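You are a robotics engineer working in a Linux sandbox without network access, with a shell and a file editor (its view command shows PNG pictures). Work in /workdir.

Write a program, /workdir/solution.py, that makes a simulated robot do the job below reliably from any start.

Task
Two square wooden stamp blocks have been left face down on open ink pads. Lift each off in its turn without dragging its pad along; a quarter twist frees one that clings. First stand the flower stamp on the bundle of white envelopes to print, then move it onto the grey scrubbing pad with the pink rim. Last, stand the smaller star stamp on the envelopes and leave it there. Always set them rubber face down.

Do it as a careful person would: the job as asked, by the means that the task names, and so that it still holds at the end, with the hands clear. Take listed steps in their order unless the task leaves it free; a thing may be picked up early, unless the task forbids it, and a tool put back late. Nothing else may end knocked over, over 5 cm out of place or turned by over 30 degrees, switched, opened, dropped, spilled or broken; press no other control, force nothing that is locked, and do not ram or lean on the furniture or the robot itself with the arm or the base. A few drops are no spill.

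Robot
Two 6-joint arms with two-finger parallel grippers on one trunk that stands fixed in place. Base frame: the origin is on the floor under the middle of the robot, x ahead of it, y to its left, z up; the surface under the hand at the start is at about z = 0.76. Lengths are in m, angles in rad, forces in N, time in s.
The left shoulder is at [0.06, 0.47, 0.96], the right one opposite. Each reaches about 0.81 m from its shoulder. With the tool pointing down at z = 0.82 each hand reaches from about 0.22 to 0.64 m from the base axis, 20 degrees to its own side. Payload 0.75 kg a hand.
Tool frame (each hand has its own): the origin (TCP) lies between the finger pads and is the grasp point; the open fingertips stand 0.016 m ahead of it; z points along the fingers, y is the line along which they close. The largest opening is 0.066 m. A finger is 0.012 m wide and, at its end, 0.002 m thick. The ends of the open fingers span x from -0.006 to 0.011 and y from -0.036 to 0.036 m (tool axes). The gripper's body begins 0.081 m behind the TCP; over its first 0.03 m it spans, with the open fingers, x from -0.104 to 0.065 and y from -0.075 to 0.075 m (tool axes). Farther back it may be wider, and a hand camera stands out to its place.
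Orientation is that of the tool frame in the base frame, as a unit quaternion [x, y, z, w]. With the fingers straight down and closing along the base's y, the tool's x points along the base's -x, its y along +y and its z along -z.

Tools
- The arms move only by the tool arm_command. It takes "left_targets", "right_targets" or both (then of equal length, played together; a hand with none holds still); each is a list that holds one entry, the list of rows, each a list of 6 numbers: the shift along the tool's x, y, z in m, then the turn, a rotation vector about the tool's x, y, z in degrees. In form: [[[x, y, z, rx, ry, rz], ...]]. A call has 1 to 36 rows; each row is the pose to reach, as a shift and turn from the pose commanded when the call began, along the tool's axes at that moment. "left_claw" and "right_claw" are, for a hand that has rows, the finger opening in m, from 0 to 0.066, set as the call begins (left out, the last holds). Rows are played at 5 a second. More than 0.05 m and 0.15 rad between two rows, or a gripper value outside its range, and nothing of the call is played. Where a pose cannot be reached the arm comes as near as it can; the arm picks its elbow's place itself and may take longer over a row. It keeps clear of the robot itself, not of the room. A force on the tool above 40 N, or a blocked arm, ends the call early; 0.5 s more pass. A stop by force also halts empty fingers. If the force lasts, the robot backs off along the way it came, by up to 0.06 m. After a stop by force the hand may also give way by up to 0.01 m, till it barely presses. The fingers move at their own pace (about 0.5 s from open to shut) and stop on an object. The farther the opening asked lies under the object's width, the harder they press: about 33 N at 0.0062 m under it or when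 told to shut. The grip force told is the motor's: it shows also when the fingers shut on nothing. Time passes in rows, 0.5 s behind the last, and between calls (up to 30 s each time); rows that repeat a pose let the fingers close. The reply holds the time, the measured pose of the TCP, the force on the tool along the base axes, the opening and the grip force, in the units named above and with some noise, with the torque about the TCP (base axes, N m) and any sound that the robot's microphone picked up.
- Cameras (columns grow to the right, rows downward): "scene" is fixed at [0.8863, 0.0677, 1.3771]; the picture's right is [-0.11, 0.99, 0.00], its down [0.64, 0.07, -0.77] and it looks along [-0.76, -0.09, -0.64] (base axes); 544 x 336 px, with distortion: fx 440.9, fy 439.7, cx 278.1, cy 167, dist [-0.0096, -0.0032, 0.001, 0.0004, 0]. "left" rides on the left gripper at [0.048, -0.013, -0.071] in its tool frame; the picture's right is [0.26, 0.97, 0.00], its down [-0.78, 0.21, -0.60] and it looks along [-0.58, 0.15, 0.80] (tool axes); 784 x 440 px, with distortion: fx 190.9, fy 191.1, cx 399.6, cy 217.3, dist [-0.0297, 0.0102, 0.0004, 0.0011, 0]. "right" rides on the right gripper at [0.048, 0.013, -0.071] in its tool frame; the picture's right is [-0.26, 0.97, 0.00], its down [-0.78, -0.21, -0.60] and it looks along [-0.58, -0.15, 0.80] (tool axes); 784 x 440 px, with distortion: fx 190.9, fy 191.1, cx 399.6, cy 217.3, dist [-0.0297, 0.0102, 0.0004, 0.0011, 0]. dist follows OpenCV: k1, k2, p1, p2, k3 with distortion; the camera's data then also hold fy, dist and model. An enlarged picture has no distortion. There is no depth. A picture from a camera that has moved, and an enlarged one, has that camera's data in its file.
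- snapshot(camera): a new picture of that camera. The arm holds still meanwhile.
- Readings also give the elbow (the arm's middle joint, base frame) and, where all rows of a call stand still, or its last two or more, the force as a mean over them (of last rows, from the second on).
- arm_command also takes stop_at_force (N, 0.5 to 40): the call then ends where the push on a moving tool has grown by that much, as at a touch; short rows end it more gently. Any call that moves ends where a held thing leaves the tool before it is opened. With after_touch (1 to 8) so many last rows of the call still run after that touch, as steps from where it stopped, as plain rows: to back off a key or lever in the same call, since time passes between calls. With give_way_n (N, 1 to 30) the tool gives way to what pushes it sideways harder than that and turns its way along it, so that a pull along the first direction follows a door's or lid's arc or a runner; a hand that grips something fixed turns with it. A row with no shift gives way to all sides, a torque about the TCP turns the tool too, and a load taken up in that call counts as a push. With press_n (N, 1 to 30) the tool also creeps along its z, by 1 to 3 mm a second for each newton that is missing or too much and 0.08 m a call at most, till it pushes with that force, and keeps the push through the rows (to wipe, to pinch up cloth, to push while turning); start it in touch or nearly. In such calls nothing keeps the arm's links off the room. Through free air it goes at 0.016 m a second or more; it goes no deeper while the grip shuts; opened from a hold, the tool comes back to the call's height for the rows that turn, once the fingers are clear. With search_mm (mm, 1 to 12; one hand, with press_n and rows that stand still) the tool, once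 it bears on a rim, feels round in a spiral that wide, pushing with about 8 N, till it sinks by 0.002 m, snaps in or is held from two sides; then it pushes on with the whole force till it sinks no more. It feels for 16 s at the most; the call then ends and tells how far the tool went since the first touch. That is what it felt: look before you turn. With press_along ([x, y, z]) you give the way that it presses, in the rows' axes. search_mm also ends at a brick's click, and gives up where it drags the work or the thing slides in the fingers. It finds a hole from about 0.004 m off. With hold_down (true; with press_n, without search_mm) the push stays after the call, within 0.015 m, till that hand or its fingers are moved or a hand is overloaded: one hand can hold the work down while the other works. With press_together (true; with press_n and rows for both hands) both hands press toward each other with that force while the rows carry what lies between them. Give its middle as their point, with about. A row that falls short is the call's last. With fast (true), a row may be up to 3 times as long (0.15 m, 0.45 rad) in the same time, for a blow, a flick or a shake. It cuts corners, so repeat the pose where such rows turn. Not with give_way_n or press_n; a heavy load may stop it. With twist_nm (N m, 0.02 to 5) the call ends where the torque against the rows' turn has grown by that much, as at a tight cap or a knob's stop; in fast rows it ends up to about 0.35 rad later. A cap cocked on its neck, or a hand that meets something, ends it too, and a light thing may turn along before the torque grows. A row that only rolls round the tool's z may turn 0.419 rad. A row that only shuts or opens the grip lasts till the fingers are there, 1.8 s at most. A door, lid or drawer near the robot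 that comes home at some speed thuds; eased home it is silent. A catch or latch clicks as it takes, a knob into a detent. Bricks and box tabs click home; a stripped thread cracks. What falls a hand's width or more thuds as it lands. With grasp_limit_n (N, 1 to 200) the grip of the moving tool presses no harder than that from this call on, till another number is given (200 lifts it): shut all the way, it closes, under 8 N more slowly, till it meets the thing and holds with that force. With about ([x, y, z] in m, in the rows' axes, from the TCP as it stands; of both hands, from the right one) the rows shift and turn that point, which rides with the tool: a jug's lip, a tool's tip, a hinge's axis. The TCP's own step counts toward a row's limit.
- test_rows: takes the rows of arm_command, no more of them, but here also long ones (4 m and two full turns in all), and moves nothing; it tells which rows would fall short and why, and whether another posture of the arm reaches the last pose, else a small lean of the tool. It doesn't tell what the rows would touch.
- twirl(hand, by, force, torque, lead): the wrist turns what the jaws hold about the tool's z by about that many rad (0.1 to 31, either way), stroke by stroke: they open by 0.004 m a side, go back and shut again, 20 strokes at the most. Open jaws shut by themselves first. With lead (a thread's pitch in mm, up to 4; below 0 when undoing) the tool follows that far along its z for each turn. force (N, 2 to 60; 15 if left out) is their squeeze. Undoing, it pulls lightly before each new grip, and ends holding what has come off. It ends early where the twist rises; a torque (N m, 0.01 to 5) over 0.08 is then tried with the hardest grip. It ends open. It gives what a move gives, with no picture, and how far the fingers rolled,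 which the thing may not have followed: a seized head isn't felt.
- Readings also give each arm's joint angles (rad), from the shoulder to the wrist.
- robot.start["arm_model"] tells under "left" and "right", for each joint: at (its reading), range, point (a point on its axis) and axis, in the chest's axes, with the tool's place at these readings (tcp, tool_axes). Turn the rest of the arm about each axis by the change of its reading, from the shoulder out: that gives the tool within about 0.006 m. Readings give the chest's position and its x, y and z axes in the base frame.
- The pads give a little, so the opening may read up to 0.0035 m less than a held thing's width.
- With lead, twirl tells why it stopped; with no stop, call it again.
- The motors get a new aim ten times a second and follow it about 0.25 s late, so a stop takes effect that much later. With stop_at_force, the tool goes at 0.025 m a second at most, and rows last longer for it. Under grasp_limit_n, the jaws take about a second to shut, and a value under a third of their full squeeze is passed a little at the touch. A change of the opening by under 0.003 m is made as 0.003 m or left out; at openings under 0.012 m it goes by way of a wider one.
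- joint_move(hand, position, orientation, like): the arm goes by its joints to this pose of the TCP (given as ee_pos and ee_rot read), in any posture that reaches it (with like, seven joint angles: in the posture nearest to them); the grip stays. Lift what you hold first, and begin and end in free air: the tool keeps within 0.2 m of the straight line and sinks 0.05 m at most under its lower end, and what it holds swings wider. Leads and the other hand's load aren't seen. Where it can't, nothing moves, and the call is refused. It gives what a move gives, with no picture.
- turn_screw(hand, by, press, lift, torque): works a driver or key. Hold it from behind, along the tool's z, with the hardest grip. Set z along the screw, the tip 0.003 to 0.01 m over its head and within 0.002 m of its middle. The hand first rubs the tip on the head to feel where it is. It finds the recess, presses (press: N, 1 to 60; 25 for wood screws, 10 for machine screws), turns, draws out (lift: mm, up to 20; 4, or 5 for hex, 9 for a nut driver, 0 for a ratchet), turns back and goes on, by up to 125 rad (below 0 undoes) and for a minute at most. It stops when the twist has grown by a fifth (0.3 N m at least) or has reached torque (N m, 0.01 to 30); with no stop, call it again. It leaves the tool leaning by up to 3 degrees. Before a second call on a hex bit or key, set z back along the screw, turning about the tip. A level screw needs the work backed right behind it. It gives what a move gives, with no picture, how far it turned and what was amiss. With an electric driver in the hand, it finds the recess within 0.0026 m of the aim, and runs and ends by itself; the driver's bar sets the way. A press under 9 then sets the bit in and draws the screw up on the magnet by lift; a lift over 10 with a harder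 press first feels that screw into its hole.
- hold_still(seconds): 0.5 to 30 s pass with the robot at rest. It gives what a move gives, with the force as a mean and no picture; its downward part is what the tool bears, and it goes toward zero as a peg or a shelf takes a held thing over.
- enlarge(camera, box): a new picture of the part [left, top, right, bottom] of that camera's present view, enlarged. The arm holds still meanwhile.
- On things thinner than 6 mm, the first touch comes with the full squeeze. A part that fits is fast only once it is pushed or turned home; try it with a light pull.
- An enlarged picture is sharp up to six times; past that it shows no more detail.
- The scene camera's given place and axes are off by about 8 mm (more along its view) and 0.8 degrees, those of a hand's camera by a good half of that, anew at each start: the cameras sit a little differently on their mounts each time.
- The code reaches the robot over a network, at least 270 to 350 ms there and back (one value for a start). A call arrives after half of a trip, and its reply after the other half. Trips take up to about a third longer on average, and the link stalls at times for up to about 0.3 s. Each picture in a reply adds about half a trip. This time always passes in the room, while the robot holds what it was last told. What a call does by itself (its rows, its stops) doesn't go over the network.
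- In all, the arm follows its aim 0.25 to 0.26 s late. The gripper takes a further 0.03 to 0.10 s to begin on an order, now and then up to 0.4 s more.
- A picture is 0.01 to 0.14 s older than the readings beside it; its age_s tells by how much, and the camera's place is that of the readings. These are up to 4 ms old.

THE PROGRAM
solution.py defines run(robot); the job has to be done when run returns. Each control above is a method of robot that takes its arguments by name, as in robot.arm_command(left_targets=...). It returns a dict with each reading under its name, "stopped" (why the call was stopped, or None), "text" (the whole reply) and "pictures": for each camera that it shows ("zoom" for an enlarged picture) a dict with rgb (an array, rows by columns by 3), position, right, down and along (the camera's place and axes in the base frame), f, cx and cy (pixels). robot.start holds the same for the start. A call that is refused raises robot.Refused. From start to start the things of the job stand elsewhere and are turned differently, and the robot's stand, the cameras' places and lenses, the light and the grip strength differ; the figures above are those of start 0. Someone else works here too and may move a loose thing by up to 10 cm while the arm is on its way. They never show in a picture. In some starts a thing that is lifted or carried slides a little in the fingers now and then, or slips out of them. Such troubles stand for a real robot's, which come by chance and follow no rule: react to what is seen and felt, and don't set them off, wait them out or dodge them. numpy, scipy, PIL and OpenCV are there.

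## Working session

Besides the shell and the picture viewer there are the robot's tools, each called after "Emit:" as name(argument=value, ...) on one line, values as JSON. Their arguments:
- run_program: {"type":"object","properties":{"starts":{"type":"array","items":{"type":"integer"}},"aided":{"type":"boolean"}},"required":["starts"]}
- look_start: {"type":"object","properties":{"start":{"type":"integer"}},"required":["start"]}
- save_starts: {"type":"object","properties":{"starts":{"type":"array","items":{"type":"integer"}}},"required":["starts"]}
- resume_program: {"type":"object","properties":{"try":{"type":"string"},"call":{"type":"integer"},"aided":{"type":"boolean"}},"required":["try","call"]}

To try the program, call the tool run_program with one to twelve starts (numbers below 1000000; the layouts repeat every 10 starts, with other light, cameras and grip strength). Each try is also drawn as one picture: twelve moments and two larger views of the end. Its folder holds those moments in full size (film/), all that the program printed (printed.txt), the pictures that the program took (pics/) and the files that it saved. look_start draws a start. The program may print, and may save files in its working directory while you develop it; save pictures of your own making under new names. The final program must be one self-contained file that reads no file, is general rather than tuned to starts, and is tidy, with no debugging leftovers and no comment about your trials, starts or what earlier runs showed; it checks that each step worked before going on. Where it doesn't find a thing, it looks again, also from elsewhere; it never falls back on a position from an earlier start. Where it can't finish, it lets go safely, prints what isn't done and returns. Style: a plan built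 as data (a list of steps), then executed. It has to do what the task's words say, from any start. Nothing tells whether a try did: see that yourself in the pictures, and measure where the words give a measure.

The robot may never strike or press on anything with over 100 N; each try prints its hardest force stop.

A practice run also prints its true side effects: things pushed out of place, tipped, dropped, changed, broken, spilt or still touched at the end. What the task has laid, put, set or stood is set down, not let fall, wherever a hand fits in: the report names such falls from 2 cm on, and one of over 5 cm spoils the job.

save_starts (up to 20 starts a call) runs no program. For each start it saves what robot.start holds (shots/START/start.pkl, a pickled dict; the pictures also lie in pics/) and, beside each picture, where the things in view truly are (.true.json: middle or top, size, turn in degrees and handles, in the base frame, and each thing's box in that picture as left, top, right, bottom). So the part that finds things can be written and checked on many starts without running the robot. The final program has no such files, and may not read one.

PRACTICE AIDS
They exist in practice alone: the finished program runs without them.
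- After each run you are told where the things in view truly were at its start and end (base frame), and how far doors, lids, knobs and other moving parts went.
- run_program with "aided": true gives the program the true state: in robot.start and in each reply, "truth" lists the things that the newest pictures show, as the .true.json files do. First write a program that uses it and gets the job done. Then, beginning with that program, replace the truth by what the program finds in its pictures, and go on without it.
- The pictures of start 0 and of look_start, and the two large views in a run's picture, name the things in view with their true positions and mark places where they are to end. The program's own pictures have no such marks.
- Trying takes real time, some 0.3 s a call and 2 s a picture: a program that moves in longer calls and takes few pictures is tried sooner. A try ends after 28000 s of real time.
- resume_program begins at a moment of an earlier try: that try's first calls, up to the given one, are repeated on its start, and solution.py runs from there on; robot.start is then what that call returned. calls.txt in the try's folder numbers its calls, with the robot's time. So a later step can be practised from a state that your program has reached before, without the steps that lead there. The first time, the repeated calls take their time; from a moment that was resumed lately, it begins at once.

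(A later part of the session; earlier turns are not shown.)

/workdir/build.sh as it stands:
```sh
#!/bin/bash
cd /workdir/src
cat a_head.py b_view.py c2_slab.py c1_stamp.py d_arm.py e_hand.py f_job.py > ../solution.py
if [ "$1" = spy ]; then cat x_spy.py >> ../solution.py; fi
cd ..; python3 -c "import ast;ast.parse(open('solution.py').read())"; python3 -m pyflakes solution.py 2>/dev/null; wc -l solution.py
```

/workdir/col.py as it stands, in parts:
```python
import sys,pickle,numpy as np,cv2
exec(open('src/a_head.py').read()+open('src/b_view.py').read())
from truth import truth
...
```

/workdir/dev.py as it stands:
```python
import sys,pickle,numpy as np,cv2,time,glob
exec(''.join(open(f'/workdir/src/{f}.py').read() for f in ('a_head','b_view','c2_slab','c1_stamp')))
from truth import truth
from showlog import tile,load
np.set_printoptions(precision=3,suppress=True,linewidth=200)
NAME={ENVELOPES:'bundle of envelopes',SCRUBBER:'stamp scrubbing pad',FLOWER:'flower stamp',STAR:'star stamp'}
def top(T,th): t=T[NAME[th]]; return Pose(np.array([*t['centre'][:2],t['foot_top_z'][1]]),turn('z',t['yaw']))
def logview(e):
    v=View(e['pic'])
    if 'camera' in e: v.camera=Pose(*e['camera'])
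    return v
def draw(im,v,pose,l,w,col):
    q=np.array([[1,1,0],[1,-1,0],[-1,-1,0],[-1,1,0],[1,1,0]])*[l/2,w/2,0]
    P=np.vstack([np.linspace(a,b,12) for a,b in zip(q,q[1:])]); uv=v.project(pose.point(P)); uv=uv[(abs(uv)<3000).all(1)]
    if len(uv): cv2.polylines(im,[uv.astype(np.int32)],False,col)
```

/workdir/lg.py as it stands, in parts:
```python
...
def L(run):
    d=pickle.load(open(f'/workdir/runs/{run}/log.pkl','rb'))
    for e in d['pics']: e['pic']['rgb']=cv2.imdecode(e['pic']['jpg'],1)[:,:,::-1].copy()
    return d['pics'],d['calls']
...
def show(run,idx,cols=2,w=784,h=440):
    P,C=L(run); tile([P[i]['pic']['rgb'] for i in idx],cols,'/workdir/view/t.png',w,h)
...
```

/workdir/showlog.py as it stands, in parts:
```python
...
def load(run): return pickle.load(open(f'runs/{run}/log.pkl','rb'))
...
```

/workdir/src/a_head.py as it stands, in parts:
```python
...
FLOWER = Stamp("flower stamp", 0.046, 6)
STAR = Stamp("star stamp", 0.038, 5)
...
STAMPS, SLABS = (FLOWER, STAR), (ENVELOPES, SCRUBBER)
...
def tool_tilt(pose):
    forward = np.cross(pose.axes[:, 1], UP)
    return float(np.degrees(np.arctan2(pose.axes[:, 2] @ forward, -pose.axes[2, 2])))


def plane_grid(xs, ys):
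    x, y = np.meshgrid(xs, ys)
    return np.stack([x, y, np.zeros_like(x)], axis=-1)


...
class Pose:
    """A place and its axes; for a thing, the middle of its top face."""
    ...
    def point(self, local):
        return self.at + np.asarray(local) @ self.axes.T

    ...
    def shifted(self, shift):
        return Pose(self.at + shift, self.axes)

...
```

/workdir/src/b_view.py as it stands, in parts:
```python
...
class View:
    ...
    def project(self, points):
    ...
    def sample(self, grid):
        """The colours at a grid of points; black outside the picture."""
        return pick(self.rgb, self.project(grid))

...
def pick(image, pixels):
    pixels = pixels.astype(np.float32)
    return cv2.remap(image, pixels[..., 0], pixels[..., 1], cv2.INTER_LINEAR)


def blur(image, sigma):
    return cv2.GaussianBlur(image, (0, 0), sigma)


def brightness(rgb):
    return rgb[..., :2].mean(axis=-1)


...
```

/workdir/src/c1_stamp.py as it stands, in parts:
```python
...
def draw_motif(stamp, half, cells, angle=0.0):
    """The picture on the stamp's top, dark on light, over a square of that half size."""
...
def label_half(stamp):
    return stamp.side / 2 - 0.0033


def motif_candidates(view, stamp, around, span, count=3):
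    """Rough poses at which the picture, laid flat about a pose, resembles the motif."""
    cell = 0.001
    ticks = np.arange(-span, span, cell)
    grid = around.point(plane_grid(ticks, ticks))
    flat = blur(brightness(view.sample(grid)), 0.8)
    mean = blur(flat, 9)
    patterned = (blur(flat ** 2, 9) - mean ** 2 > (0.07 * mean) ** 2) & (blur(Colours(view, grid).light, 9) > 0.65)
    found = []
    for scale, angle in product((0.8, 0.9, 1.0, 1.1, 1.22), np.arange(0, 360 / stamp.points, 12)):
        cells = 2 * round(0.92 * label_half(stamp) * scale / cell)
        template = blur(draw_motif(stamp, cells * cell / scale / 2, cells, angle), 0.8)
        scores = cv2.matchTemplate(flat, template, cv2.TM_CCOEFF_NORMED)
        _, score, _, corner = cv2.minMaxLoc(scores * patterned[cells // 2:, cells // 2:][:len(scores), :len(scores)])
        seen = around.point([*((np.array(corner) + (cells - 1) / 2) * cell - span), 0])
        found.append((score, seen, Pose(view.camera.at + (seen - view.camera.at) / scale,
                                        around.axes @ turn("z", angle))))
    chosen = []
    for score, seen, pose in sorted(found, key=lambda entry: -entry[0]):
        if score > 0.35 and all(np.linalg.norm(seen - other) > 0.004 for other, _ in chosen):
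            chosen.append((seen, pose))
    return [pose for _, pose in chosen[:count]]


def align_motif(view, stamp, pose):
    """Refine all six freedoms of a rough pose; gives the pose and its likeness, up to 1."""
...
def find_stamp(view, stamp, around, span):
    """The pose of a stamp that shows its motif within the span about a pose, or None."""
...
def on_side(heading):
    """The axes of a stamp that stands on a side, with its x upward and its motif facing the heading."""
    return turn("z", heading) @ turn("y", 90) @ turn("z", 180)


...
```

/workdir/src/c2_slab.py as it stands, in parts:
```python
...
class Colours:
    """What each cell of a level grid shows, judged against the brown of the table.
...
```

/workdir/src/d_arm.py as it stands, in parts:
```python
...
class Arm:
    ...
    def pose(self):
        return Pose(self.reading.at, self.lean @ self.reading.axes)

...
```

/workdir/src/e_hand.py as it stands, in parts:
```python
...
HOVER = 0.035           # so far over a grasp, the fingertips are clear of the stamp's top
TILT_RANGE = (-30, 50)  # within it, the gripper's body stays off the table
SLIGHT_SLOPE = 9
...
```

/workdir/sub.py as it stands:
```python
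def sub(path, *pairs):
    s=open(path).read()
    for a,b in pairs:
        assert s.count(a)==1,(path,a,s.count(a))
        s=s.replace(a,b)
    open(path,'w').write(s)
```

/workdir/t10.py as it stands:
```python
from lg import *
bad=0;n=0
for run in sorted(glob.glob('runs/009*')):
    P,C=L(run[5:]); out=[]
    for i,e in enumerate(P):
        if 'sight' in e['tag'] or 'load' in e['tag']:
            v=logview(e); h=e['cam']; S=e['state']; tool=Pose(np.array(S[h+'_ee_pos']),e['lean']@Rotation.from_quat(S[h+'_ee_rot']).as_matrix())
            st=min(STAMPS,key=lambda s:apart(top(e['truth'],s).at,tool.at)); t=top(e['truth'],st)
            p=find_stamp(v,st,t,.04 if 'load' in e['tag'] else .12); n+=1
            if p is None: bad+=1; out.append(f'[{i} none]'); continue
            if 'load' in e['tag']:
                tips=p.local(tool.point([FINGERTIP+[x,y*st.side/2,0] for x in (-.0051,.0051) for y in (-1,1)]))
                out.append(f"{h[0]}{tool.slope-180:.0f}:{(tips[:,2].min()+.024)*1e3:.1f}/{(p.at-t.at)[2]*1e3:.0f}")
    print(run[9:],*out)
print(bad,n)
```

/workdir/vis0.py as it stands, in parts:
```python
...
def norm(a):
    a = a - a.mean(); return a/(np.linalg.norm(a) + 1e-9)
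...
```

Emit:
resume_program(try="009_start19", call=27, aided=true)

```text
start 19: the program ran to its end; ended at 311 s after 171 calls; force stops 0; side effects: stamp flower tipped; picture: runs/010_start19/film.png
truly, at the start (base frame, m): flower stamp middle [0.47, 0.07, 0.787], turned -90.0 degrees; bundle of envelopes middle [0.35, 0.096, 0.767], turned 88.0 degrees; stamp scrubbing pad middle [0.302, -0.192, 0.767], turned -51.0 degrees; star stamp middle [0.48, -0.06, 0.787], turned -90.0 degrees; blue ink pad middle [0.47, 0.07, 0.768], turned -90.0 degrees; red ink pad middle [0.48, -0.06, 0.768], turned -90.0 degrees; white card with a blue corner middle [0.589, 0.177, 0.761], its own corners [[0.52, 0.231, 0.76], [0.519, 0.123, 0.76], [0.659, 0.122, 0.76], [0.659, 0.23, 0.76]], 100% lying open; blending tool for blue ink middle [0.603, 0.094, 0.773], turned -84.0 degrees; blue foam pad middle [0.642, 0.099, 0.779], turned -84.0 degrees; ink roller middle [0.567, -0.27, 0.767], turned -90.0 degrees; rubber roller middle [0.635, -0.27, 0.776], turned to 1.8 degrees (shut 0.0, open 360.0); blue ink pad lid middle [0.684, 0.351, 0.767], turned -64.0 degrees; craft heat tool middle [0.596, -0.385, 0.785], turned -90.0 degrees; heat tool switch middle [0.655, -0.386, 0.815], turned to -12.0 degrees (shut -12.0, open 12.0)
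truly, at the end (base frame, m): flower stamp middle [0.428, 0.068, 0.783], turned -66.0 degrees; bundle of envelopes middle [0.349, 0.096, 0.767], turned 88.0 degrees; stamp scrubbing pad middle [0.302, -0.192, 0.767], turned -51.0 degrees; star stamp middle [0.48, -0.06, 0.787], turned -90.0 degrees; ink roller middle [0.567, -0.27, 0.767], turned -90.0 degrees; craft heat tool middle [0.596, -0.385, 0.785], turned -90.0 degrees; embosser lever middle [0.568, -0.59, 0.875], turned to -0.0 degrees (shut 0.0, open 33.0); blue ink pad middle [0.493, 0.076, 0.768], turned -78.0 degrees; heat tool switch middle [0.655, -0.386, 0.815], turned to -12.0 degrees (shut -12.0, open 12.0); white card with a blue corner middle [0.589, 0.177, 0.761], its own corners [[0.52, 0.231, 0.76], [0.519, 0.123, 0.76], [0.659, 0.122, 0.76], [0.659, 0.23, 0.76]], 100% lying open; rubber roller middle [0.635, -0.27, 0.776], turned to 1.8 degrees (shut 0.0, open 360.0); red ink pad middle [0.48, -0.06, 0.768], turned -90.0 degrees; blank white card middle [0.575, 0.525, 0.761], its own corners [[0.502, 0.575, 0.76], [0.508, 0.467, 0.76], [0.648, 0.475, 0.76], [0.642, 0.583, 0.76]], 100% lying open; blue ink pad lid middle [0.684, 0.351, 0.767], turned -64.0 degrees; blending tool for blue ink middle [0.603, 0.094, 0.773], turned -84.0 degrees
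truly, parts that move: rubber roller turns from 0 (shut) to 360 (open) degrees: 1.8 at the start, 1.8 to 1.8 on the way, 1.8 at the end; heat tool switch turns from -12 (shut) to 12 (open) degrees: -12 at the start, -12 to -12 on the way, -12 at the end; embosser lever turns from 0 (shut) to 33 (open) degrees: -0 at the start, -0 to -0 on the way, -0 at the end
resumed; start has ['stopped', 'text', 'clock', 'chest position', 'chest axes', 'truth', 'pictures', 'arm_model']
solution.py:1116: RuntimeWarning: invalid value encountered in arcsin
  pick_tilt, roll = tool_tilt(pick), abs(np.degrees(np.arcsin(pick.axes[2, 1])))
Trying to stand the flower stamp on the envelopes: the left hand does not see the flower stamp where it was.
Trying to stand the flower stamp on the envelopes: the left hand does not see the flower stamp where it was.
Trying to stand the flower stamp on the envelopes: the left hand does not see the flower stamp where it was.
Trying to stand the flower stamp on the envelopes: the left hand does not see the flower stamp where it was.
Trying to stand the flower stamp on the envelopes: the left hand does not see the flower stamp where it was.
Trying to stand the flower stamp on the envelopes: the left hand does not see the flower stamp where it was.
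Trying to stand the flower stamp on the envelopes: the left hand does not see the flower stamp where it was.
Trying to stand the flower stamp on the envelopes: the left hand does not see the flower stamp where it was.
Trying to stand the flower stamp on the envelopes: the left hand does not see the flower stamp where it was.
Trying to stand the flower stamp on the envelopes: the left hand does not see the flower stamp where it was.
Not done: stand the flower stamp on the envelopes.
Not done: stand the flower stamp on the scrubbing pad.
Not done: stand the star stamp on the envelopes.
```

```bash
cd /workdir && python3 lg.py 010_start19 0 32 && python3 - <<'EOF'
from lg import *
P,C=L('010_start19')
idx=[i for i,e in enumerate(P) if 'sight' in e['tag']][:6]
print(idx)
show('010_start19',idx)
EOF
```

```text
0 search pic3 scene  F[428,68,783] -66/90 S[480,-60,787] -90/0 E[349,96,767] 88/0 P[302,-192,767] -51/0 b[493,76,768] -78/0 r[480,-60,768] -90/0 
1 search/search_stamp/enlarge pic4 scene zoom  
2 search/search_stamp/enlarge pic5 scene zoom  
3 search/search_stamp/enlarge pic6 scene zoom  
4 search/search_stamp/enlarge pic7 scene zoom  
5 search/search_stamp/enlarge pic8 scene zoom  
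6 search/search_stamp/enlarge pic9 scene zoom  
7 locate/search pic10 scene  
8 locate/search/search_stamp/enlarge pic11 scene zoom  
9 locate/search/search_stamp/enlarge pic12 scene zoom  
10 locate/search/search_stamp/enlarge pic13 scene zoom  
11 locate/search/search_stamp/enlarge pic14 scene zoom  
12 locate/search/search_stamp/enlarge pic15 scene zoom  
13 locate/search/search_stamp/enlarge pic16 scene zoom  
14 fetch/calibrate/park/travel/anchor joint_move  
15 fetch/calibrate/park/travel l [321,332,1021] w66 miss[1,2,1]  
16 fetch/calibrate pic17 left  
17 fetch/go_to_see/travel l [422,38,883] w66 miss[0,1,0]  
18 fetch/sight pic18 left  
19 fetch/sight/enlarge/enlarge pic19 left zoom  
20 fetch/close_in/travel l [420,61,869] w66 miss[-1,0,-1]  
21 fetch/close_in/home_on/settle l [419,61,822] w66 miss[-2,0,-2]  
22 fetch/close_in/home_on/settle l [421,62,822] w66 miss[-1,1,-2]  
23 fetch/close_in/home_on/sight pic20 left  
24 tch/close_in/home_on/sight/enlarge/enlarge pic21 left zoom  
25 recover/rise_to l [422,62,870] w66 miss[1,0,0]  
26 locate/search pic22 scene  
27 locate/search/search_stamp/enlarge pic23 scene zoom  
28 locate/search/search_stamp/enlarge pic24 scene zoom  
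29 locate/search/search_stamp/enlarge pic25 scene zoom  
30 locate/search/search_stamp/enlarge pic26 scene zoom  
31 locate/search/search_stamp/enlarge pic27 scene zoom  
32 locate/search/search_stamp/enlarge pic28 scene zoom  
[18, 19, 20, 21, 29, 30]
```

View /workdir/view/t.png

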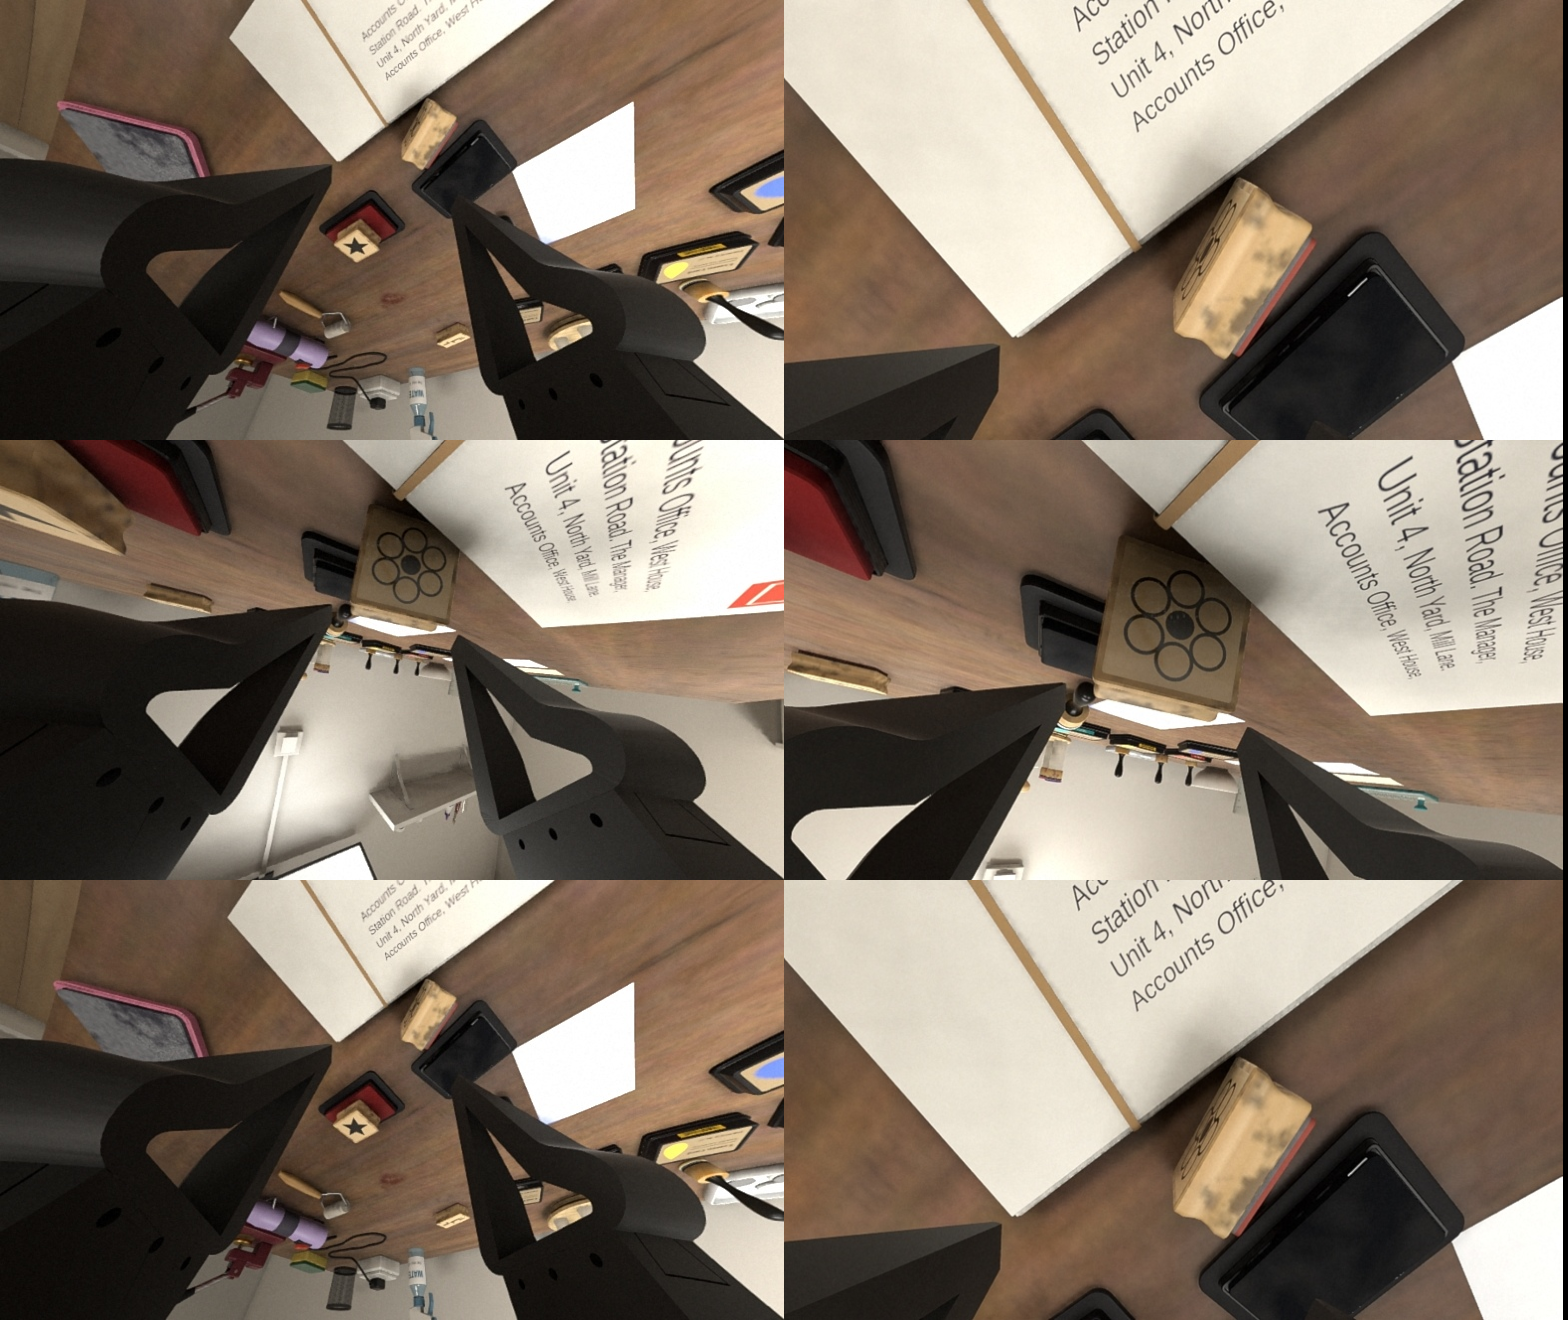

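```bash
cd /workdir && cat > t12.py <<'EOF'
from lg import *
P,C=L('010_start19')
e=P[20]; v=logview(e); c=np.array(e['truth']['flower stamp']['centre'])
ar=Pose(c+on_side(-156)[:,2]*.012,on_side(-156))
g=ar.point(plane_grid(np.arange(-.02,.02,.001),np.arange(-.02,.02,.001)))
print('light',Colours(v,g).light.mean())
for r in motif_candidates(v,FLOWER,ar,.12): 
    p,l=align_motif(v,FLOWER,r); print(r.at,p.at,l)
print(find_stamp(v,FLOWER,ar,.12), ar.at)
EOF
python3 t12.py; sed -i 's/(blur(Colours(view, grid).light, 9) > 0.65)/(blur(Colours(view, grid).light, 9) > 0.4)/' src/c1_stamp.py; python3 t12.py; python3 t10.py | tail -1
```

```text
light 0.616721
[0.423 0.1   0.891] [0.422 0.097 0.891] 0.2388687234353838
[0.426 0.095 0.894] [0.431 0.1   0.898] 0.22144630934793574
[0.38  0.147 0.728] [0.379 0.14  0.732] 0.30026784624934955
None [0.417 0.063 0.783]
light 0.616721
[0.441 0.033 0.783] [0.433 0.031 0.788] 0.24452975385290987
[0.423 0.031 0.796] [0.422 0.031 0.797] 0.25960234447229213
[0.425 0.026 0.792] [0.414 0.022 0.796] 0.2539118500217794
None [0.417 0.063 0.783]
0 140
```

```bash
cd /workdir && cat >> t12.py <<'EOF'
t=np.arange(-.12,.12,.001); g=ar.point(plane_grid(t,t)); im=v.sample(g)
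cv2.imwrite('view/t.png',cv2.resize(im,None,fx=3,fy=3)[:,:,::-1].clip(0,255).astype(np.uint8))
flat=blur(brightness(im),.8); mean=blur(flat,9); print((np.sqrt(blur(flat**2,9)-mean**2)/mean)[120,120], blur(Colours(v,g).light,9)[120,120], v.camera.at)
EOF
python3 t12.py | tail -1
```

```text
0.35392898 0.6017955 [0.348 0.013 0.832]/workdir/t12.py:12: RuntimeWarning: invalid value encountered in divide
  flat=blur(brightness(im),.8); mean=blur(flat,9); print((np.sqrt(blur(flat**2,9)-mean**2)/mean)[120,120], blur(Colours(v,g).light,9)[120,120], v.camera.at)
```

View /workdir/view/t.png

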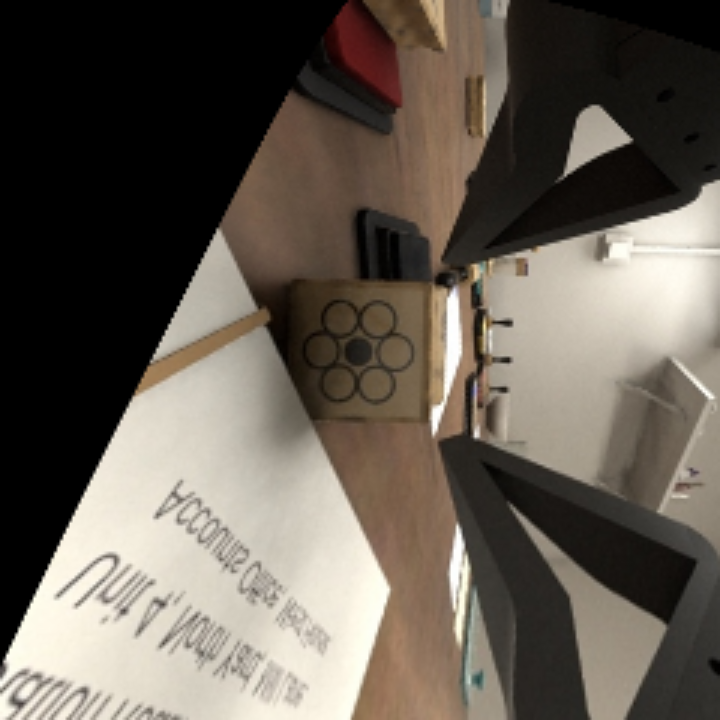

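```bash
cd /workdir && cat > t13.py <<'EOF'
from lg import *
import collections
res=collections.Counter(); sc={FLOWER:[],STAR:[]}
for run in sorted(glob.glob('runs/009*'))+sorted(glob.glob('runs/008*')):
    if '19' in run: continue
    P,C=L(run[5:])
    for i,e in enumerate(P[:45]):
        if not (e['zoom'] and e['cam']=='scene'): continue
        v=logview(e)
        for st in STAMPS:
            t=top(e['truth'],st); px=v.project(t.at)
            if np.abs(px-v.size/2).max()>60: continue
            ar=Pose(t.at,np.eye(3)); p=find_stamp(v,st,ar,.07); res[st.name,p is not None]+=1
            if p is None: print(run,i,st.name,end='; ')
            r=motif_candidates(v,st,ar,.07)
print(res)
EOF
python3 t13.py; python3 - <<'EOF'
from sub import sub
sub('src/c1_stamp.py',('''    flat = blur(brightness(view.sample(grid)), 0.8)
    mean = blur(flat, 9)
    patterned = (blur(flat ** 2, 9) - mean ** 2 > (0.07 * mean) ** 2) & (blur(Colours(view, grid).light, 9) > 0.4)
''','''    flat = np.log(blur(brightness(view.sample(grid)), 0.8) + 25)
    patterned = (blur(flat ** 2, 9) - blur(flat, 9) ** 2 > 0.055 ** 2) & (blur(Colours(view, grid).light, 9) > 0.4)
'''))
EOF
python3 t12.py 2>/dev/null| head -5; python3 t10.py | tail -1; python3 t13.py
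```

```text
runs/009_start12 28 star stamp; runs/009_start12 30 flower stamp; runs/009_start12 43 flower stamp; runs/009_start7 26 flower stamp; runs/009_start7 27 flower stamp; runs/009_start7 43 flower stamp; runs/008_start3 31 star stamp; Counter({('flower stamp', True): 48, ('star stamp', True): 25, ('flower stamp', False): 5, ('star stamp', False): 2})
light 0.616721
[0.423 0.031 0.796] [0.422 0.031 0.797] 0.25960234447229213
[0.425 0.027 0.792] [0.412 0.022 0.798] 0.253419424546909
None [0.417 0.063 0.783]
0.35392898 0.6017955 [0.348 0.013 0.832]
0 140
runs/009_start12 28 star stamp; runs/009_start12 30 flower stamp; runs/009_start12 43 flower stamp; runs/009_start7 26 flower stamp; runs/009_start7 27 flower stamp; runs/009_start7 43 flower stamp; runs/008_start3 31 star stamp; Counter({('flower stamp', True): 48, ('star stamp', True): 25, ('flower stamp', False): 5, ('star stamp', False): 2})
```

```bash
cd /workdir && cat > t12.py <<'EOF'
from lg import *
P,C=L('010_start19')
e=P[20]; v=logview(e); c=np.array(e['truth']['flower stamp']['centre'])
ar=Pose(c+on_side(-156)[:,2]*.012,on_side(-156))
t=np.arange(-.03,.03,.001); g=ar.point(plane_grid(t,t)); stamp=FLOWER; cell=.001
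b=blur(brightness(v.sample(g)),.8)
for nm,flat in (('lin',b),('log',np.log(b+25)),('clip',np.minimum(b/blur(b,5),1.15)),('bh',-cv2.morphologyEx(np.log(b+25),cv2.MORPH_BLACKHAT,np.ones((15,15))))):
    out=[]
    for scale, angle in product((0.8, 0.9, 1.0, 1.1, 1.22), np.arange(0, 60, 12)):
        cells = 2 * round(0.92 * label_half(stamp) * scale / cell)
        template = blur(draw_motif(stamp, cells * cell / scale / 2, cells, angle), 0.8)
        s=cv2.matchTemplate(flat, template, cv2.TM_CCOEFF_NORMED); out.append((round(float(s.max()),2),scale,angle,np.unravel_index(s.argmax(),s.shape)[0]+cells//2))
    print(nm,sorted(out)[-2:])
p,l=align_motif(v,FLOWER,ar.shifted(ar.axes@[-.001,-.003,0])); print(p.at,l)
EOF
python3 t12.py
```

```text
lin [(0.39, 1.1, np.int64(0), np.int64(27)), (0.44, 1.0, np.int64(0), np.int64(27))]
log [(0.4, 0.9, np.int64(0), np.int64(27)), (0.44, 1.0, np.int64(0), np.int64(27))]
clip [(0.57, 1.1, np.int64(0), np.int64(27)), (0.69, 1.0, np.int64(0), np.int64(27))]
bh [(0.58, 0.9, np.int64(0), np.int64(27)), (0.68, 1.0, np.int64(0), np.int64(27))]
[0.416 0.058 0.784] 0.9459945595003668
```

```bash
cd /workdir && python3 - <<'EOF'
from sub import sub
sub('src/c1_stamp.py',('''    flat = np.log(blur(brightness(view.sample(grid)), 0.8) + 25)
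    patterned = (blur(flat ** 2, 9) - blur(flat, 9) ** 2 > 0.055 ** 2) & (blur(Colours(view, grid).light, 9) > 0.4)
''','''    flat = dark_marks(brightness(view.sample(grid)) + 5)
    patterned = (blur(flat ** 2, 9) - blur(flat, 9) ** 2 > 0.05 ** 2) & (blur(Colours(view, grid).light, 9) > 0.4)
'''),
("template = blur(draw_motif(stamp, cells * cell / scale / 2, cells, angle), 0.8)","template = dark_marks(draw_motif(stamp, cells * cell / scale / 2, cells, angle) + 0.4)"),
('''def motif_candidates(''','''def dark_marks(image):
    """Brightness against its surroundings, with shading and glare taken out."""
    return np.minimum(blur(image, 0.8) / blur(image, 5), 1.15)


def motif_candidates('''))
EOF
cat > t12.py <<'EOF'
from lg import *
P,C=L('010_start19')
e=P[20]; v=logview(e); c=np.array(e['truth']['flower stamp']['centre'])
ar=Pose(c+on_side(-156)[:,2]*.012,on_side(-156))
print(find_stamp(v,FLOWER,ar,.12))
EOF
python3 t12.py; python3 t10.py | tail -1; python3 t13.py; grep -l "shots" t*.py
```

```text
Pose(at=array([0.416, 0.058, 0.784]), axes=array([[-0.02 , -0.402, -0.915],
       [ 0.022,  0.915, -0.403],
       [ 1.   , -0.028, -0.009]]))
0 140
runs/009_start12 28 star stamp; runs/009_start7 26 flower stamp; runs/009_start7 27 flower stamp; runs/009_start7 43 flower stamp; runs/008_start3 31 star stamp; Counter({('flower stamp', True): 50, ('star stamp', True): 25, ('flower stamp', False): 3, ('star stamp', False): 2})
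t4.py
t5.py
t6.py
truth.py
```

```bash
cd /workdir && python3 - <<'EOF'
from sub import sub
sub('src/e_hand.py',('TILT_RANGE = (-30, 50)','TILT_RANGE = (-30, 45)'))
sub('src/f_job.py',("pick_tilt, roll = tool_tilt(pick), abs(np.degrees(np.arcsin(pick.axes[2, 1])))","pick_tilt, roll = tool_tilt(pick), abs(tool_roll(pick))"))
sub('src/a_head.py',('''def plane_grid(''','''def tool_roll(pose):
    return float(np.degrees(np.arcsin(np.clip(pose.axes[2, 1], -1, 1))))


def plane_grid('''))
EOF
./build.sh spy
```

```text
1339 solution.py
```

Emit:
resume_program(try="009_start19", call=27, aided=true)

```text
start 19: the program ran to its end; ended at 268 s after 150 calls; force stops 4, the hardest at 40 N; side effects: none; picture: runs/011_start19/film.png
truly, at the start (base frame, m): flower stamp middle [0.47, 0.07, 0.787], turned -90.0 degrees; bundle of envelopes middle [0.35, 0.096, 0.767], turned 88.0 degrees; stamp scrubbing pad middle [0.302, -0.192, 0.767], turned -51.0 degrees; star stamp middle [0.48, -0.06, 0.787], turned -90.0 degrees; blue ink pad middle [0.47, 0.07, 0.768], turned -90.0 degrees; red ink pad middle [0.48, -0.06, 0.768], turned -90.0 degrees; white card with a blue corner middle [0.589, 0.177, 0.761], its own corners [[0.52, 0.231, 0.76], [0.519, 0.123, 0.76], [0.659, 0.122, 0.76], [0.659, 0.23, 0.76]], 100% lying open; blending tool for blue ink middle [0.603, 0.094, 0.773], turned -84.0 degrees; blue foam pad middle [0.642, 0.099, 0.779], turned -84.0 degrees; ink roller middle [0.567, -0.27, 0.767], turned -90.0 degrees; rubber roller middle [0.635, -0.27, 0.776], turned to 1.8 degrees (shut 0.0, open 360.0); blue ink pad lid middle [0.684, 0.351, 0.767], turned -64.0 degrees; craft heat tool middle [0.596, -0.385, 0.785],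 turned -90.0 degrees; heat tool switch middle [0.655, -0.386, 0.815], turned to -12.0 degrees (shut -12.0, open 12.0)
truly, at the end (base frame, m): flower stamp middle [0.302, -0.192, 0.786], turned -129.0 degrees; bundle of envelopes middle [0.35, 0.098, 0.767], turned 88.0 degrees; stamp scrubbing pad middle [0.303, -0.191, 0.767], turned -51.0 degrees; star stamp middle [0.353, 0.109, 0.786], turned -142.0 degrees; ink roller middle [0.567, -0.27, 0.767], turned -90.0 degrees; craft heat tool middle [0.596, -0.385, 0.785], turned -90.0 degrees; embosser lever middle [0.568, -0.59, 0.875], turned to -0.0 degrees (shut 0.0, open 33.0); blue ink pad middle [0.493, 0.076, 0.768], turned -78.0 degrees; heat tool switch middle [0.655, -0.386, 0.815], turned to -12.0 degrees (shut -12.0, open 12.0); white card with a blue corner middle [0.589, 0.177, 0.761], its own corners [[0.52, 0.231, 0.76], [0.519, 0.123, 0.76], [0.659, 0.122, 0.76], [0.659, 0.23, 0.76]], 100% lying open; red ink pad middle [0.476, -0.059, 0.768], turned -90.0 degrees; rubber roller middle [0.635, -0.27, 0.776], turned to 1.8 degrees (shut 0.0, open 360.0); blank white card middle [0.575, 0.525, 0.761], its own corners [[0.502, 0.575, 0.76], [0.508, 0.467, 0.76], [0.648, 0.475, 0.76], [0.642, 0.583, 0.76]], 100% lying open; blue ink pad lid middle [0.684, 0.351, 0.767], turned -64.0 degrees
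truly, parts that move: rubber roller turns from 0 (shut) to 360 (open) degrees: 1.8 at the start, 1.8 to 1.8 on the way, 1.8 at the end; heat tool switch turns from -12 (shut) to 12 (open) degrees: -12 at the start, -12 to -12 on the way, -12 at the end; embosser lever turns from 0 (shut) to 33 (open) degrees: -0 at the start, -0 to -0 on the way, -0 at the end
resumed; start has ['stopped', 'text', 'clock', 'chest position', 'chest axes', 'truth', 'pictures', 'arm_model']
Trying to stand the flower stamp on the envelopes: no hand reaches both the flower stamp and the envelopes.
Trying to stand the star stamp on the envelopes: the right arm was stopped: stopped in row 4 (right hand): the force on the tool passed its limit at 40 N (the readings are from after the stop); the commanded pose is now the measured one.
Trying to stand the star stamp on the envelopes: the right arm fell short of its aim.
Trying to stand the star stamp on the envelopes: the right arm was stopped: stopped in row 3 (right hand): the force on the tool passed its limit at 40 N (the readings are from after the stop); the commanded pose is now the measured one.
Trying to stand the star stamp on the envelopes: the right arm was stopped: stopped in row 6 (right hand): the force on the tool passed its limit at 40 N (the readings are from after the stop); the commanded pose is now the measured one.
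Trying to stand the star stamp on the envelopes: the right arm was stopped: stopped in row 3 (right hand): the force on the tool passed its limit at 40 N (the readings are from after the stop); the commanded pose is now the measured one.
Done: both stamps stand where they should.
```

```bash
cd /workdir && python3 lg.py 011_start19 17 135 | grep -v "scene" | cut -c1-190
```

```text
21 fetch/calibrate/park/travel/anchor joint_move  
22 fetch/calibrate/park/travel l [321,332,1020] w66 miss[1,1,0]  
23 fetch/calibrate pic24 left  
24 fetch/go_to_see/travel l [422,38,883] w66 miss[0,1,0]  
25 fetch/sight pic25 left  
26 fetch/sight/enlarge/enlarge pic26 left zoom  
27 fetch/close_in/travel l [419,61,870] w66 miss[-1,1,0]  
28 fetch/close_in/home_on/settle l [418,59,823] w66 miss[-2,-1,-1]  
29 fetch/close_in/home_on/settle l [422,62,823] w66 miss[0,0,-2]  
30 fetch/close_in/home_on/settle l [420,61,824] w66 miss[-1,0,-1]  
31 fetch/close_in/home_on/sight pic27 left  
32 fetch/close_in/settle l [416,60,791] w66 miss[-2,1,0]  
33 fetch/close_in/settle l [419,59,790] w66 miss[-1,1,0]  
34 fetch/grip/claw l [419,59,790] w45  F[429,66,783] -66/90 
35 h/lift_off/look_behind_load/look_past_load pic28 left  
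36 fetch/lift_off/lift_to/rise_to l [417,61,798] w45 miss[-2,2,-2]  F[427,69,791] -65/90 
37 h/lift_off/look_behind_load/look_past_load pic29 left  
38 deliver/carry/lift_to/rise_to l [415,65,825] w45 miss[-2,4,-6]  F[425,72,817] -65/89 
39 deliver/carry/lift_to/rise_to l [416,63,833] w45 miss[-1,2,-1]  F[426,70,825] -65/89 
40 deliver/carry l [343,65,827] w45 miss[1,1,-2]  F[340,69,816] -118/10 
41 deliver/look_past_load pic30 left  
42 deliver/touch_down/settle l [356,70,812] w45 miss[0,1,1] Fz-8  F[352,73,801] -105/10 
43 deliver/touch_down l [357,70,800] w45 miss[2,1,1] Fz6  F[353,73,789] -105/10 
44 deliver/touch_down l [358,70,800] w45 miss[2,1,5] Fz12  F[353,73,789] -105/8 
45 deliver/touch_down/relax l [358,70,800] w45 Fz-2  
46 deliver/release/claw l [358,71,801] w66  F[354,73,786] -105/0 
47 deliver/check_standing/rise_to l [359,70,871] w66 miss[1,0,1]  
48 deliver/check_standing/sight pic31 left  
51 fetch/make_room_for/park/travel l [319,329,1021] w66 miss[-1,-1,1]  
52 fetch/calibrate pic34 right  
53 fetch/go_to_see/travel/anchor joint_move  
54 fetch/go_to_see/travel r [341,61,900] w66 miss[-2,-1,-2]  
55 fetch/sight pic35 right  
56 fetch/close_in/travel r [353,77,869] w66 miss[-1,-2,-1]  
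57 fetch/close_in/home_on/settle r [354,77,838] w66 miss[0,-1,0]  
58 fetch/close_in/home_on/sight pic36 right  
59 fetch/close_in/home_on/settle r [353,78,804] w66 miss[-1,-1,0]  
60 fetch/close_in/home_on/sight pic37 right  
61 fetch/grip/claw r [352,79,803] w45  
62 h/lift_off/look_behind_load/look_past_load pic38 right  
63 fetch/lift_off/lift_to/rise_to r [352,78,812] w45 miss[-1,-1,-1]  F[353,74,795] -104/0 
64 h/lift_off/look_behind_load/look_past_load pic39 right  
65 deliver/carry/lift_to/rise_to r [351,78,825] w45 miss[-1,0,0]  F[351,74,808] -104/0 
66 deliver/carry r [296,-204,823] w45 miss[-1,0,-2]  F[296,-208,805] -131/0 
67 deliver/look_past_load pic40 right  
68 deliver/carry/lift_to/rise_to r [295,-206,826] w45 miss[-1,-2,-2]  F[295,-210,808] -131/1 
69 deliver/carry r [299,-188,828] w45 miss[-1,0,0]  F[299,-192,810] -129/0 
70 deliver/look_past_load pic41 right  
71 deliver/touch_down/settle r [300,-189,810] w45 miss[0,-1,0] Fz8  F[300,-193,792] -129/0 
72 deliver/touch_down r [302,-188,804] w45 miss[2,0,6] Fz19  F[302,-192,786] -129/0 
73 deliver/touch_down/relax r [302,-188,804] w45 Fz-2  
74 deliver/release/claw r [302,-188,804] w66  
75 deliver/check_standing/rise_to r [301,-189,868] w66 miss[0,-1,-2]  
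76 deliver/check_standing/sight pic42 right  
79 fetch/go_to_see/travel r [475,-63,901] w66 miss[1,-2,-1]  
80 fetch/sight pic45 right  
81 fetch/close_in/travel r [478,-59,870] w66 miss[-1,-2,0]  
82 fetch/close_in/home_on/settle r [478,-59,838] w66 miss[0,-1,0]  
83 fetch/close_in/home_on/sight pic46 right  
84 fetch/close_in/home_on/settle r [478,-55,803] w66 miss[-1,0,0]  
85 fetch/close_in/home_on/sight pic47 right  
86 fetch/grip/claw r [478,-54,803] w37  r[476,-60,768] -90/0 
87 h/lift_off/look_behind_load/look_past_load pic48 right  
88 fetch/lift_off/lift_to/rise_to r [480,-53,816] w37 miss[1,1,3]  S[480,-58,801] -90/1 
89 h/lift_off/look_behind_load/look_past_load pic49 right  
90 deliver/carry/lift_to/rise_to r [478,-54,824] w37 miss[-1,-1,-2]  S[478,-59,809] -90/0 
91 deliver/carry r [340,102,824] w37 miss[-1,0,-2]  S[340,96,806] -114/1 
92 deliver/look_past_load pic50 right  
93 deliver/touch_down/settle r [350,93,807] w37 miss[0,-1,0] Fz-2  S[349,87,790] -116/1 stopped in row 4 (right hand): the force on the tool passed its limit at 40 N (the readings are from a
94 deliver/carry/lift_to/rise_to r [351,96,846] w37 miss[1,3,20]  S[351,91,829] -116/1 
95 deliver/carry/anchor joint_move  S[350,90,825] -116/0 
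96 deliver/carry r [350,92,822] w37 miss[0,-3,-4]  S[350,86,805] -116/1 
97 deliver/look_past_load pic51 right  
98 deliver/carry/lift_to/rise_to r [351,92,830] w37 miss[1,0,4]  S[351,86,813] -116/1 
99 deliver/carry r [343,108,804] w37 miss[-10,-16,-21]  S[343,101,787] -115/3 
100 deliver/look_past_load pic52 right  
101 deliver/touch_down/settle r [344,110,804] w37 miss[-9,-17,-4] Fz0  S[344,104,787] -115/2 
102 deliver/touch_down/settle r [345,110,804] w37 miss[-16,-29,-7] Fz-0  
103 deliver/touch_down/settle r [346,110,815] w37 miss[-21,-40,2] Fz1  S[346,104,798] -115/1 
104 deliver/carry/lift_to/rise_to r [346,110,823] w37 miss[0,-1,-3]  S[346,104,806] -115/1 stopped in row 3 (right hand): the force on the tool passed its limit at 40 N (the readings are fro
105 deliver/carry/anchor joint_move  S[346,102,801] -115/1 
106 deliver/carry r [347,110,828] w37 miss[-7,-17,3]  S[346,104,811] -115/1 
107 deliver/look_past_load pic53 right  
108 deliver/touch_down/settle r [349,112,811] w37 miss[-2,-3,4] Fz4  S[349,106,794] -115/0 
109 deliver/touch_down r [350,114,803] w37 miss[0,0,8] Fz7  S[350,108,786] -115/0 E[350,98,767] 88/0 
110 deliver/touch_down/relax r [350,114,803] w37 Fz0  
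111 deliver/release/claw r [350,114,805] w66  
112 deliver/check_standing/rise_to r [347,104,867] w66 miss[-3,-9,-3]  stopped in row 6 (right hand): the force on the tool passed its limit at 40 N (the readings are from after the stop); t
113 recover/rise_to r [349,107,891] w66 miss[2,2,21]  
116 fetch/make_room_for/park/travel/anchor joint_move  
117 fetch/make_room_for/park/travel r [347,82,882] w66 miss[27,412,-138]  stopped in row 3 (right hand): the force on the tool passed its limit at 40 N (the readings are from after the stop)
120 fetch/make_room_for/park/travel/anchor joint_move  
121 fetch/make_room_for/park/travel r [319,-330,1020] w66 miss[-1,0,0]  
122 fetch/go_to_see/travel l [352,78,899] w66 miss[-1,-1,0]  
123 fetch/sight pic58 left  
124 fetch/close_in/travel l [349,104,869] w66 miss[-1,-2,-1]  
125 fetch/close_in/home_on/settle l [349,106,833] w66 miss[-1,0,0]  
126 fetch/close_in/home_on/sight pic59 left  
127 fetch/close_in/home_on/settle l [350,104,798] w66 miss[-1,-1,0]  
128 fetch/close_in/home_on/sight pic60 left  
129 fetch/grip/claw l [351,103,799] w37  S[350,106,786] -114/1 
130 h/lift_off/look_behind_load/look_past_load pic61 left  
131 fetch/lift_off/lift_to/rise_to l [351,103,807] w37 miss[-1,0,-2]  S[349,106,793] -114/0 
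132 h/lift_off/look_behind_load/look_past_load pic62 left  
133 deliver/carry/lift_to/rise_to l [350,102,823] w37 miss[0,-1,-2]  S[349,106,809] -114/0 
134 deliver/carry l [343,102,823] w37 miss[-1,-1,-1]  S[343,106,809] -143/0 
135 deliver/look_past_load pic63 left  
```

View /workdir/runs/011_start19/film.png

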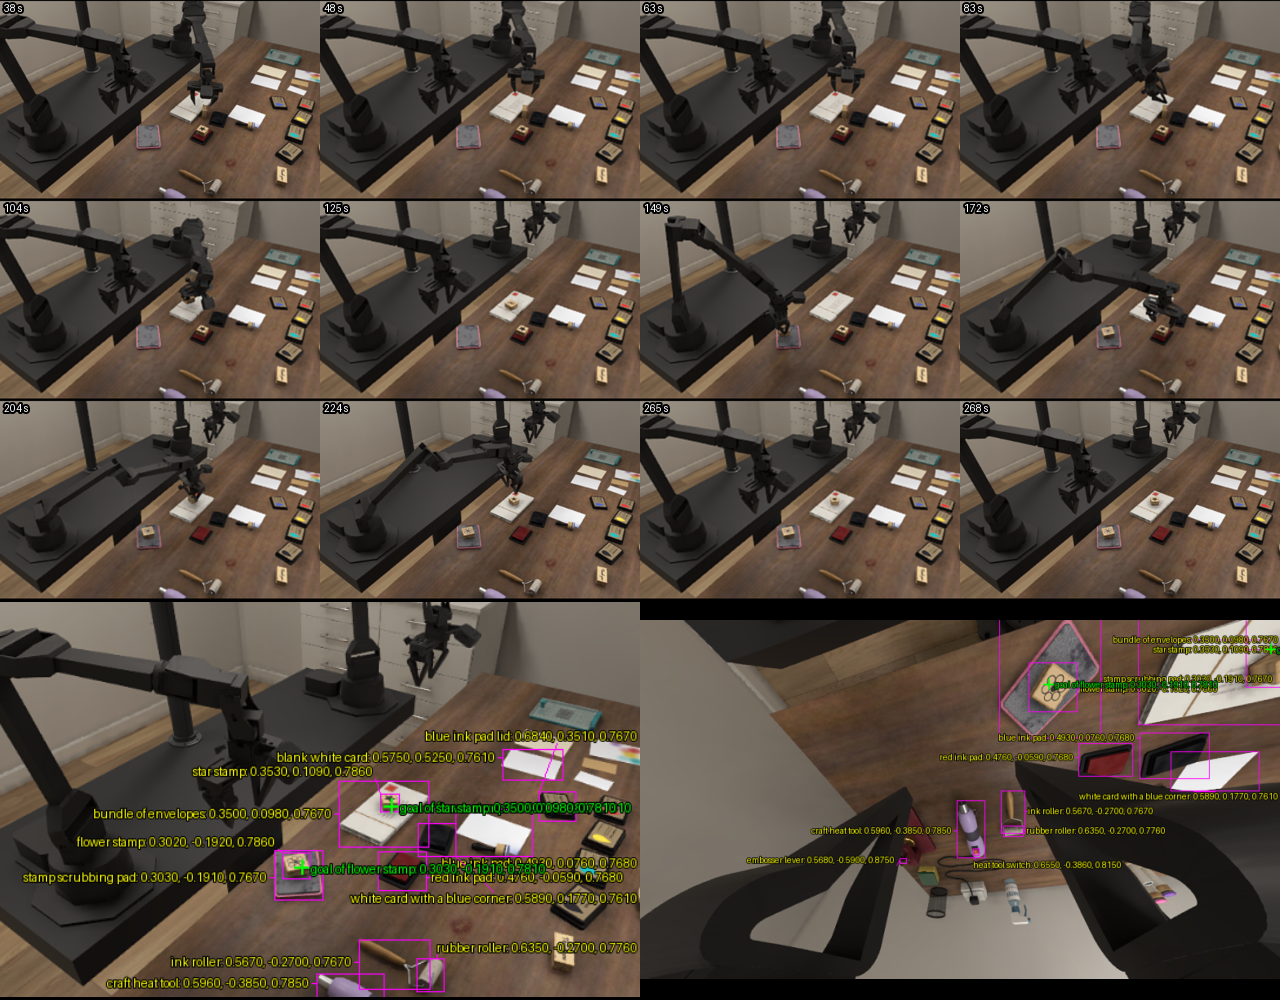

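```bash
cd /workdir && cat > t14.py <<'EOF'
from lg import *
import collections
B=collections.defaultdict(list)
for run in sorted(glob.glob('runs/00[89]*'))+sorted(glob.glob('runs/01[1-9]*')):
    try: C=pickle.load(open(run+'/log.pkl','rb'))['calls']
    except: continue
    for i,c in enumerate(C):
        if 'side' not in c or 'touch_down/call' in c['tag']: continue
        h=c['side']; S=c['state']; R=Rotation.from_quat(S[h+'_ee_rot']).as_matrix(); p=np.array(S[h+'_ee_pos'])
        w=p-.2*R[:,2]-[.06,.47 if h=='left' else -.47,.96]; l=np.linalg.norm(w); F=np.linalg.norm(S[h+'_contact_force'])
        B[round(l/.005)*5 if l>.53 else 500].append(F)
        if '011' in run and 88<=i<=118: print(i,c['tag'][-25:],round(l,3),'tilt %.0f'%tool_tilt(Pose(p,R)),np.round(S[h+'_joint angles'],2),np.round(S[h+'_contact_force']),c['stopped'] is not None)
for k in sorted(B): print(k,len(B[k]),'med %.0f max %.0f'%(np.median(B[k]),max(B[k])))
EOF
python3 t14.py
```

```text
88 /lift_off/lift_to/rise_to 0.555 tilt 15 [ 0.72  0.88  0.    1.02  0.22  1.06 -0.92] [22. 18. -7.] False
90 ver/carry/lift_to/rise_to 0.555 tilt 15 [ 0.72  0.87  0.    1.02  0.22  1.09 -0.91] [-1. -1. -9.] False
91 deliver/carry 0.59 tilt 14 [ 1.12  1.06  0.    0.64  0.    1.19 -0.01] [ -8. -16.   1.] False
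93 deliver/touch_down/settle 0.586 tilt 14 [ 1.09  1.05  0.    0.71  0.    1.14 -0.  ] [ -6. -12.  -2.] True
94 ver/carry/lift_to/rise_to 0.587 tilt 16 [ 1.09  1.    0.    0.69  0.01  1.18 -0.  ] [-2. -4. -9.] False
96 deliver/carry 0.587 tilt 14 [ 1.09  1.03  0.    0.7   0.    1.17 -0.  ] [ -7. -11.   3.] False
98 ver/carry/lift_to/rise_to 0.589 tilt 14 [1.09 1.03 0.   0.68 0.   1.19 0.  ] [18. 34. -5.] False
99 deliver/carry 0.601 tilt 13 [ 1.12  1.18  0.    0.46  0.    1.28 -0.  ] [2. 2. 3.] False
101 deliver/touch_down/settle 0.6 tilt 14 [1.12 1.18 0.   0.47 0.   1.26 0.  ] [1. 3. 0.] False
102 deliver/touch_down/settle 0.6 tilt 14 [ 1.11  1.17  0.    0.48  0.    1.25 -0.  ] [ 8. 18. -0.] False
103 deliver/touch_down/settle 0.601 tilt 14 [ 1.11  1.17  0.    0.44  0.    1.29 -0.  ] [-12. -22.   1.] False
104 ver/carry/lift_to/rise_to 0.599 tilt 15 [ 1.11  1.13  0.    0.49  0.    1.26 -0.  ] [-0. -0.  5.] True
106 deliver/carry 0.599 tilt 15 [ 1.11  1.13  0.    0.48  0.    1.27 -0.  ] [12. 26. -5.] False
108 deliver/touch_down/settle 0.599 tilt 15 [ 1.11  1.16  0.    0.49  0.    1.23 -0.  ] [4. 8. 4.] False
109 deliver/touch_down 0.601 tilt 15 [ 1.11  1.18  0.    0.46  0.    1.23 -0.01] [-14. -28.   7.] False
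110 deliver/touch_down/relax 0.6 tilt 15 [ 1.11  1.18  0.    0.47  0.    1.22 -0.01] [16. 32.  0.] False
111 deliver/release/claw 0.6 tilt 15 [ 1.11  1.18  0.    0.47  0.    1.23 -0.01] [ 7. 12. -0.] False
112 er/check_standing/rise_to 0.599 tilt 15 [ 1.11  1.06  0.    0.49  0.    1.33 -0.01] [ 5. 10.  2.] True
113 recover/rise_to 0.601 tilt 17 [ 1.11  1.04  0.    0.45 -0.    1.36 -0.01] [-0. -3. -9.] False
117 make_room_for/park/travel 0.585 tilt 14 [ 1.09  0.91  0.    0.72 -0.    1.26  0.04] [-14. -27.  -4.] True
500 606 med 14 max 26
530 12 med 23 max 25
535 26 med 23 max 27
540 22 med 23 max 28
545 10 med 18 max 27
550 13 med 24 max 26
555 11 med 21 max 29
560 2 med 27 max 27
565 12 med 29 max 31
570 37 med 29 max 32
575 59 med 13 max 35
580 52 med 12 max 39
585 50 med 30 max 38
590 15 med 18 max 38
595 1 med 35 max 35
600 12 med 13 max 35
```

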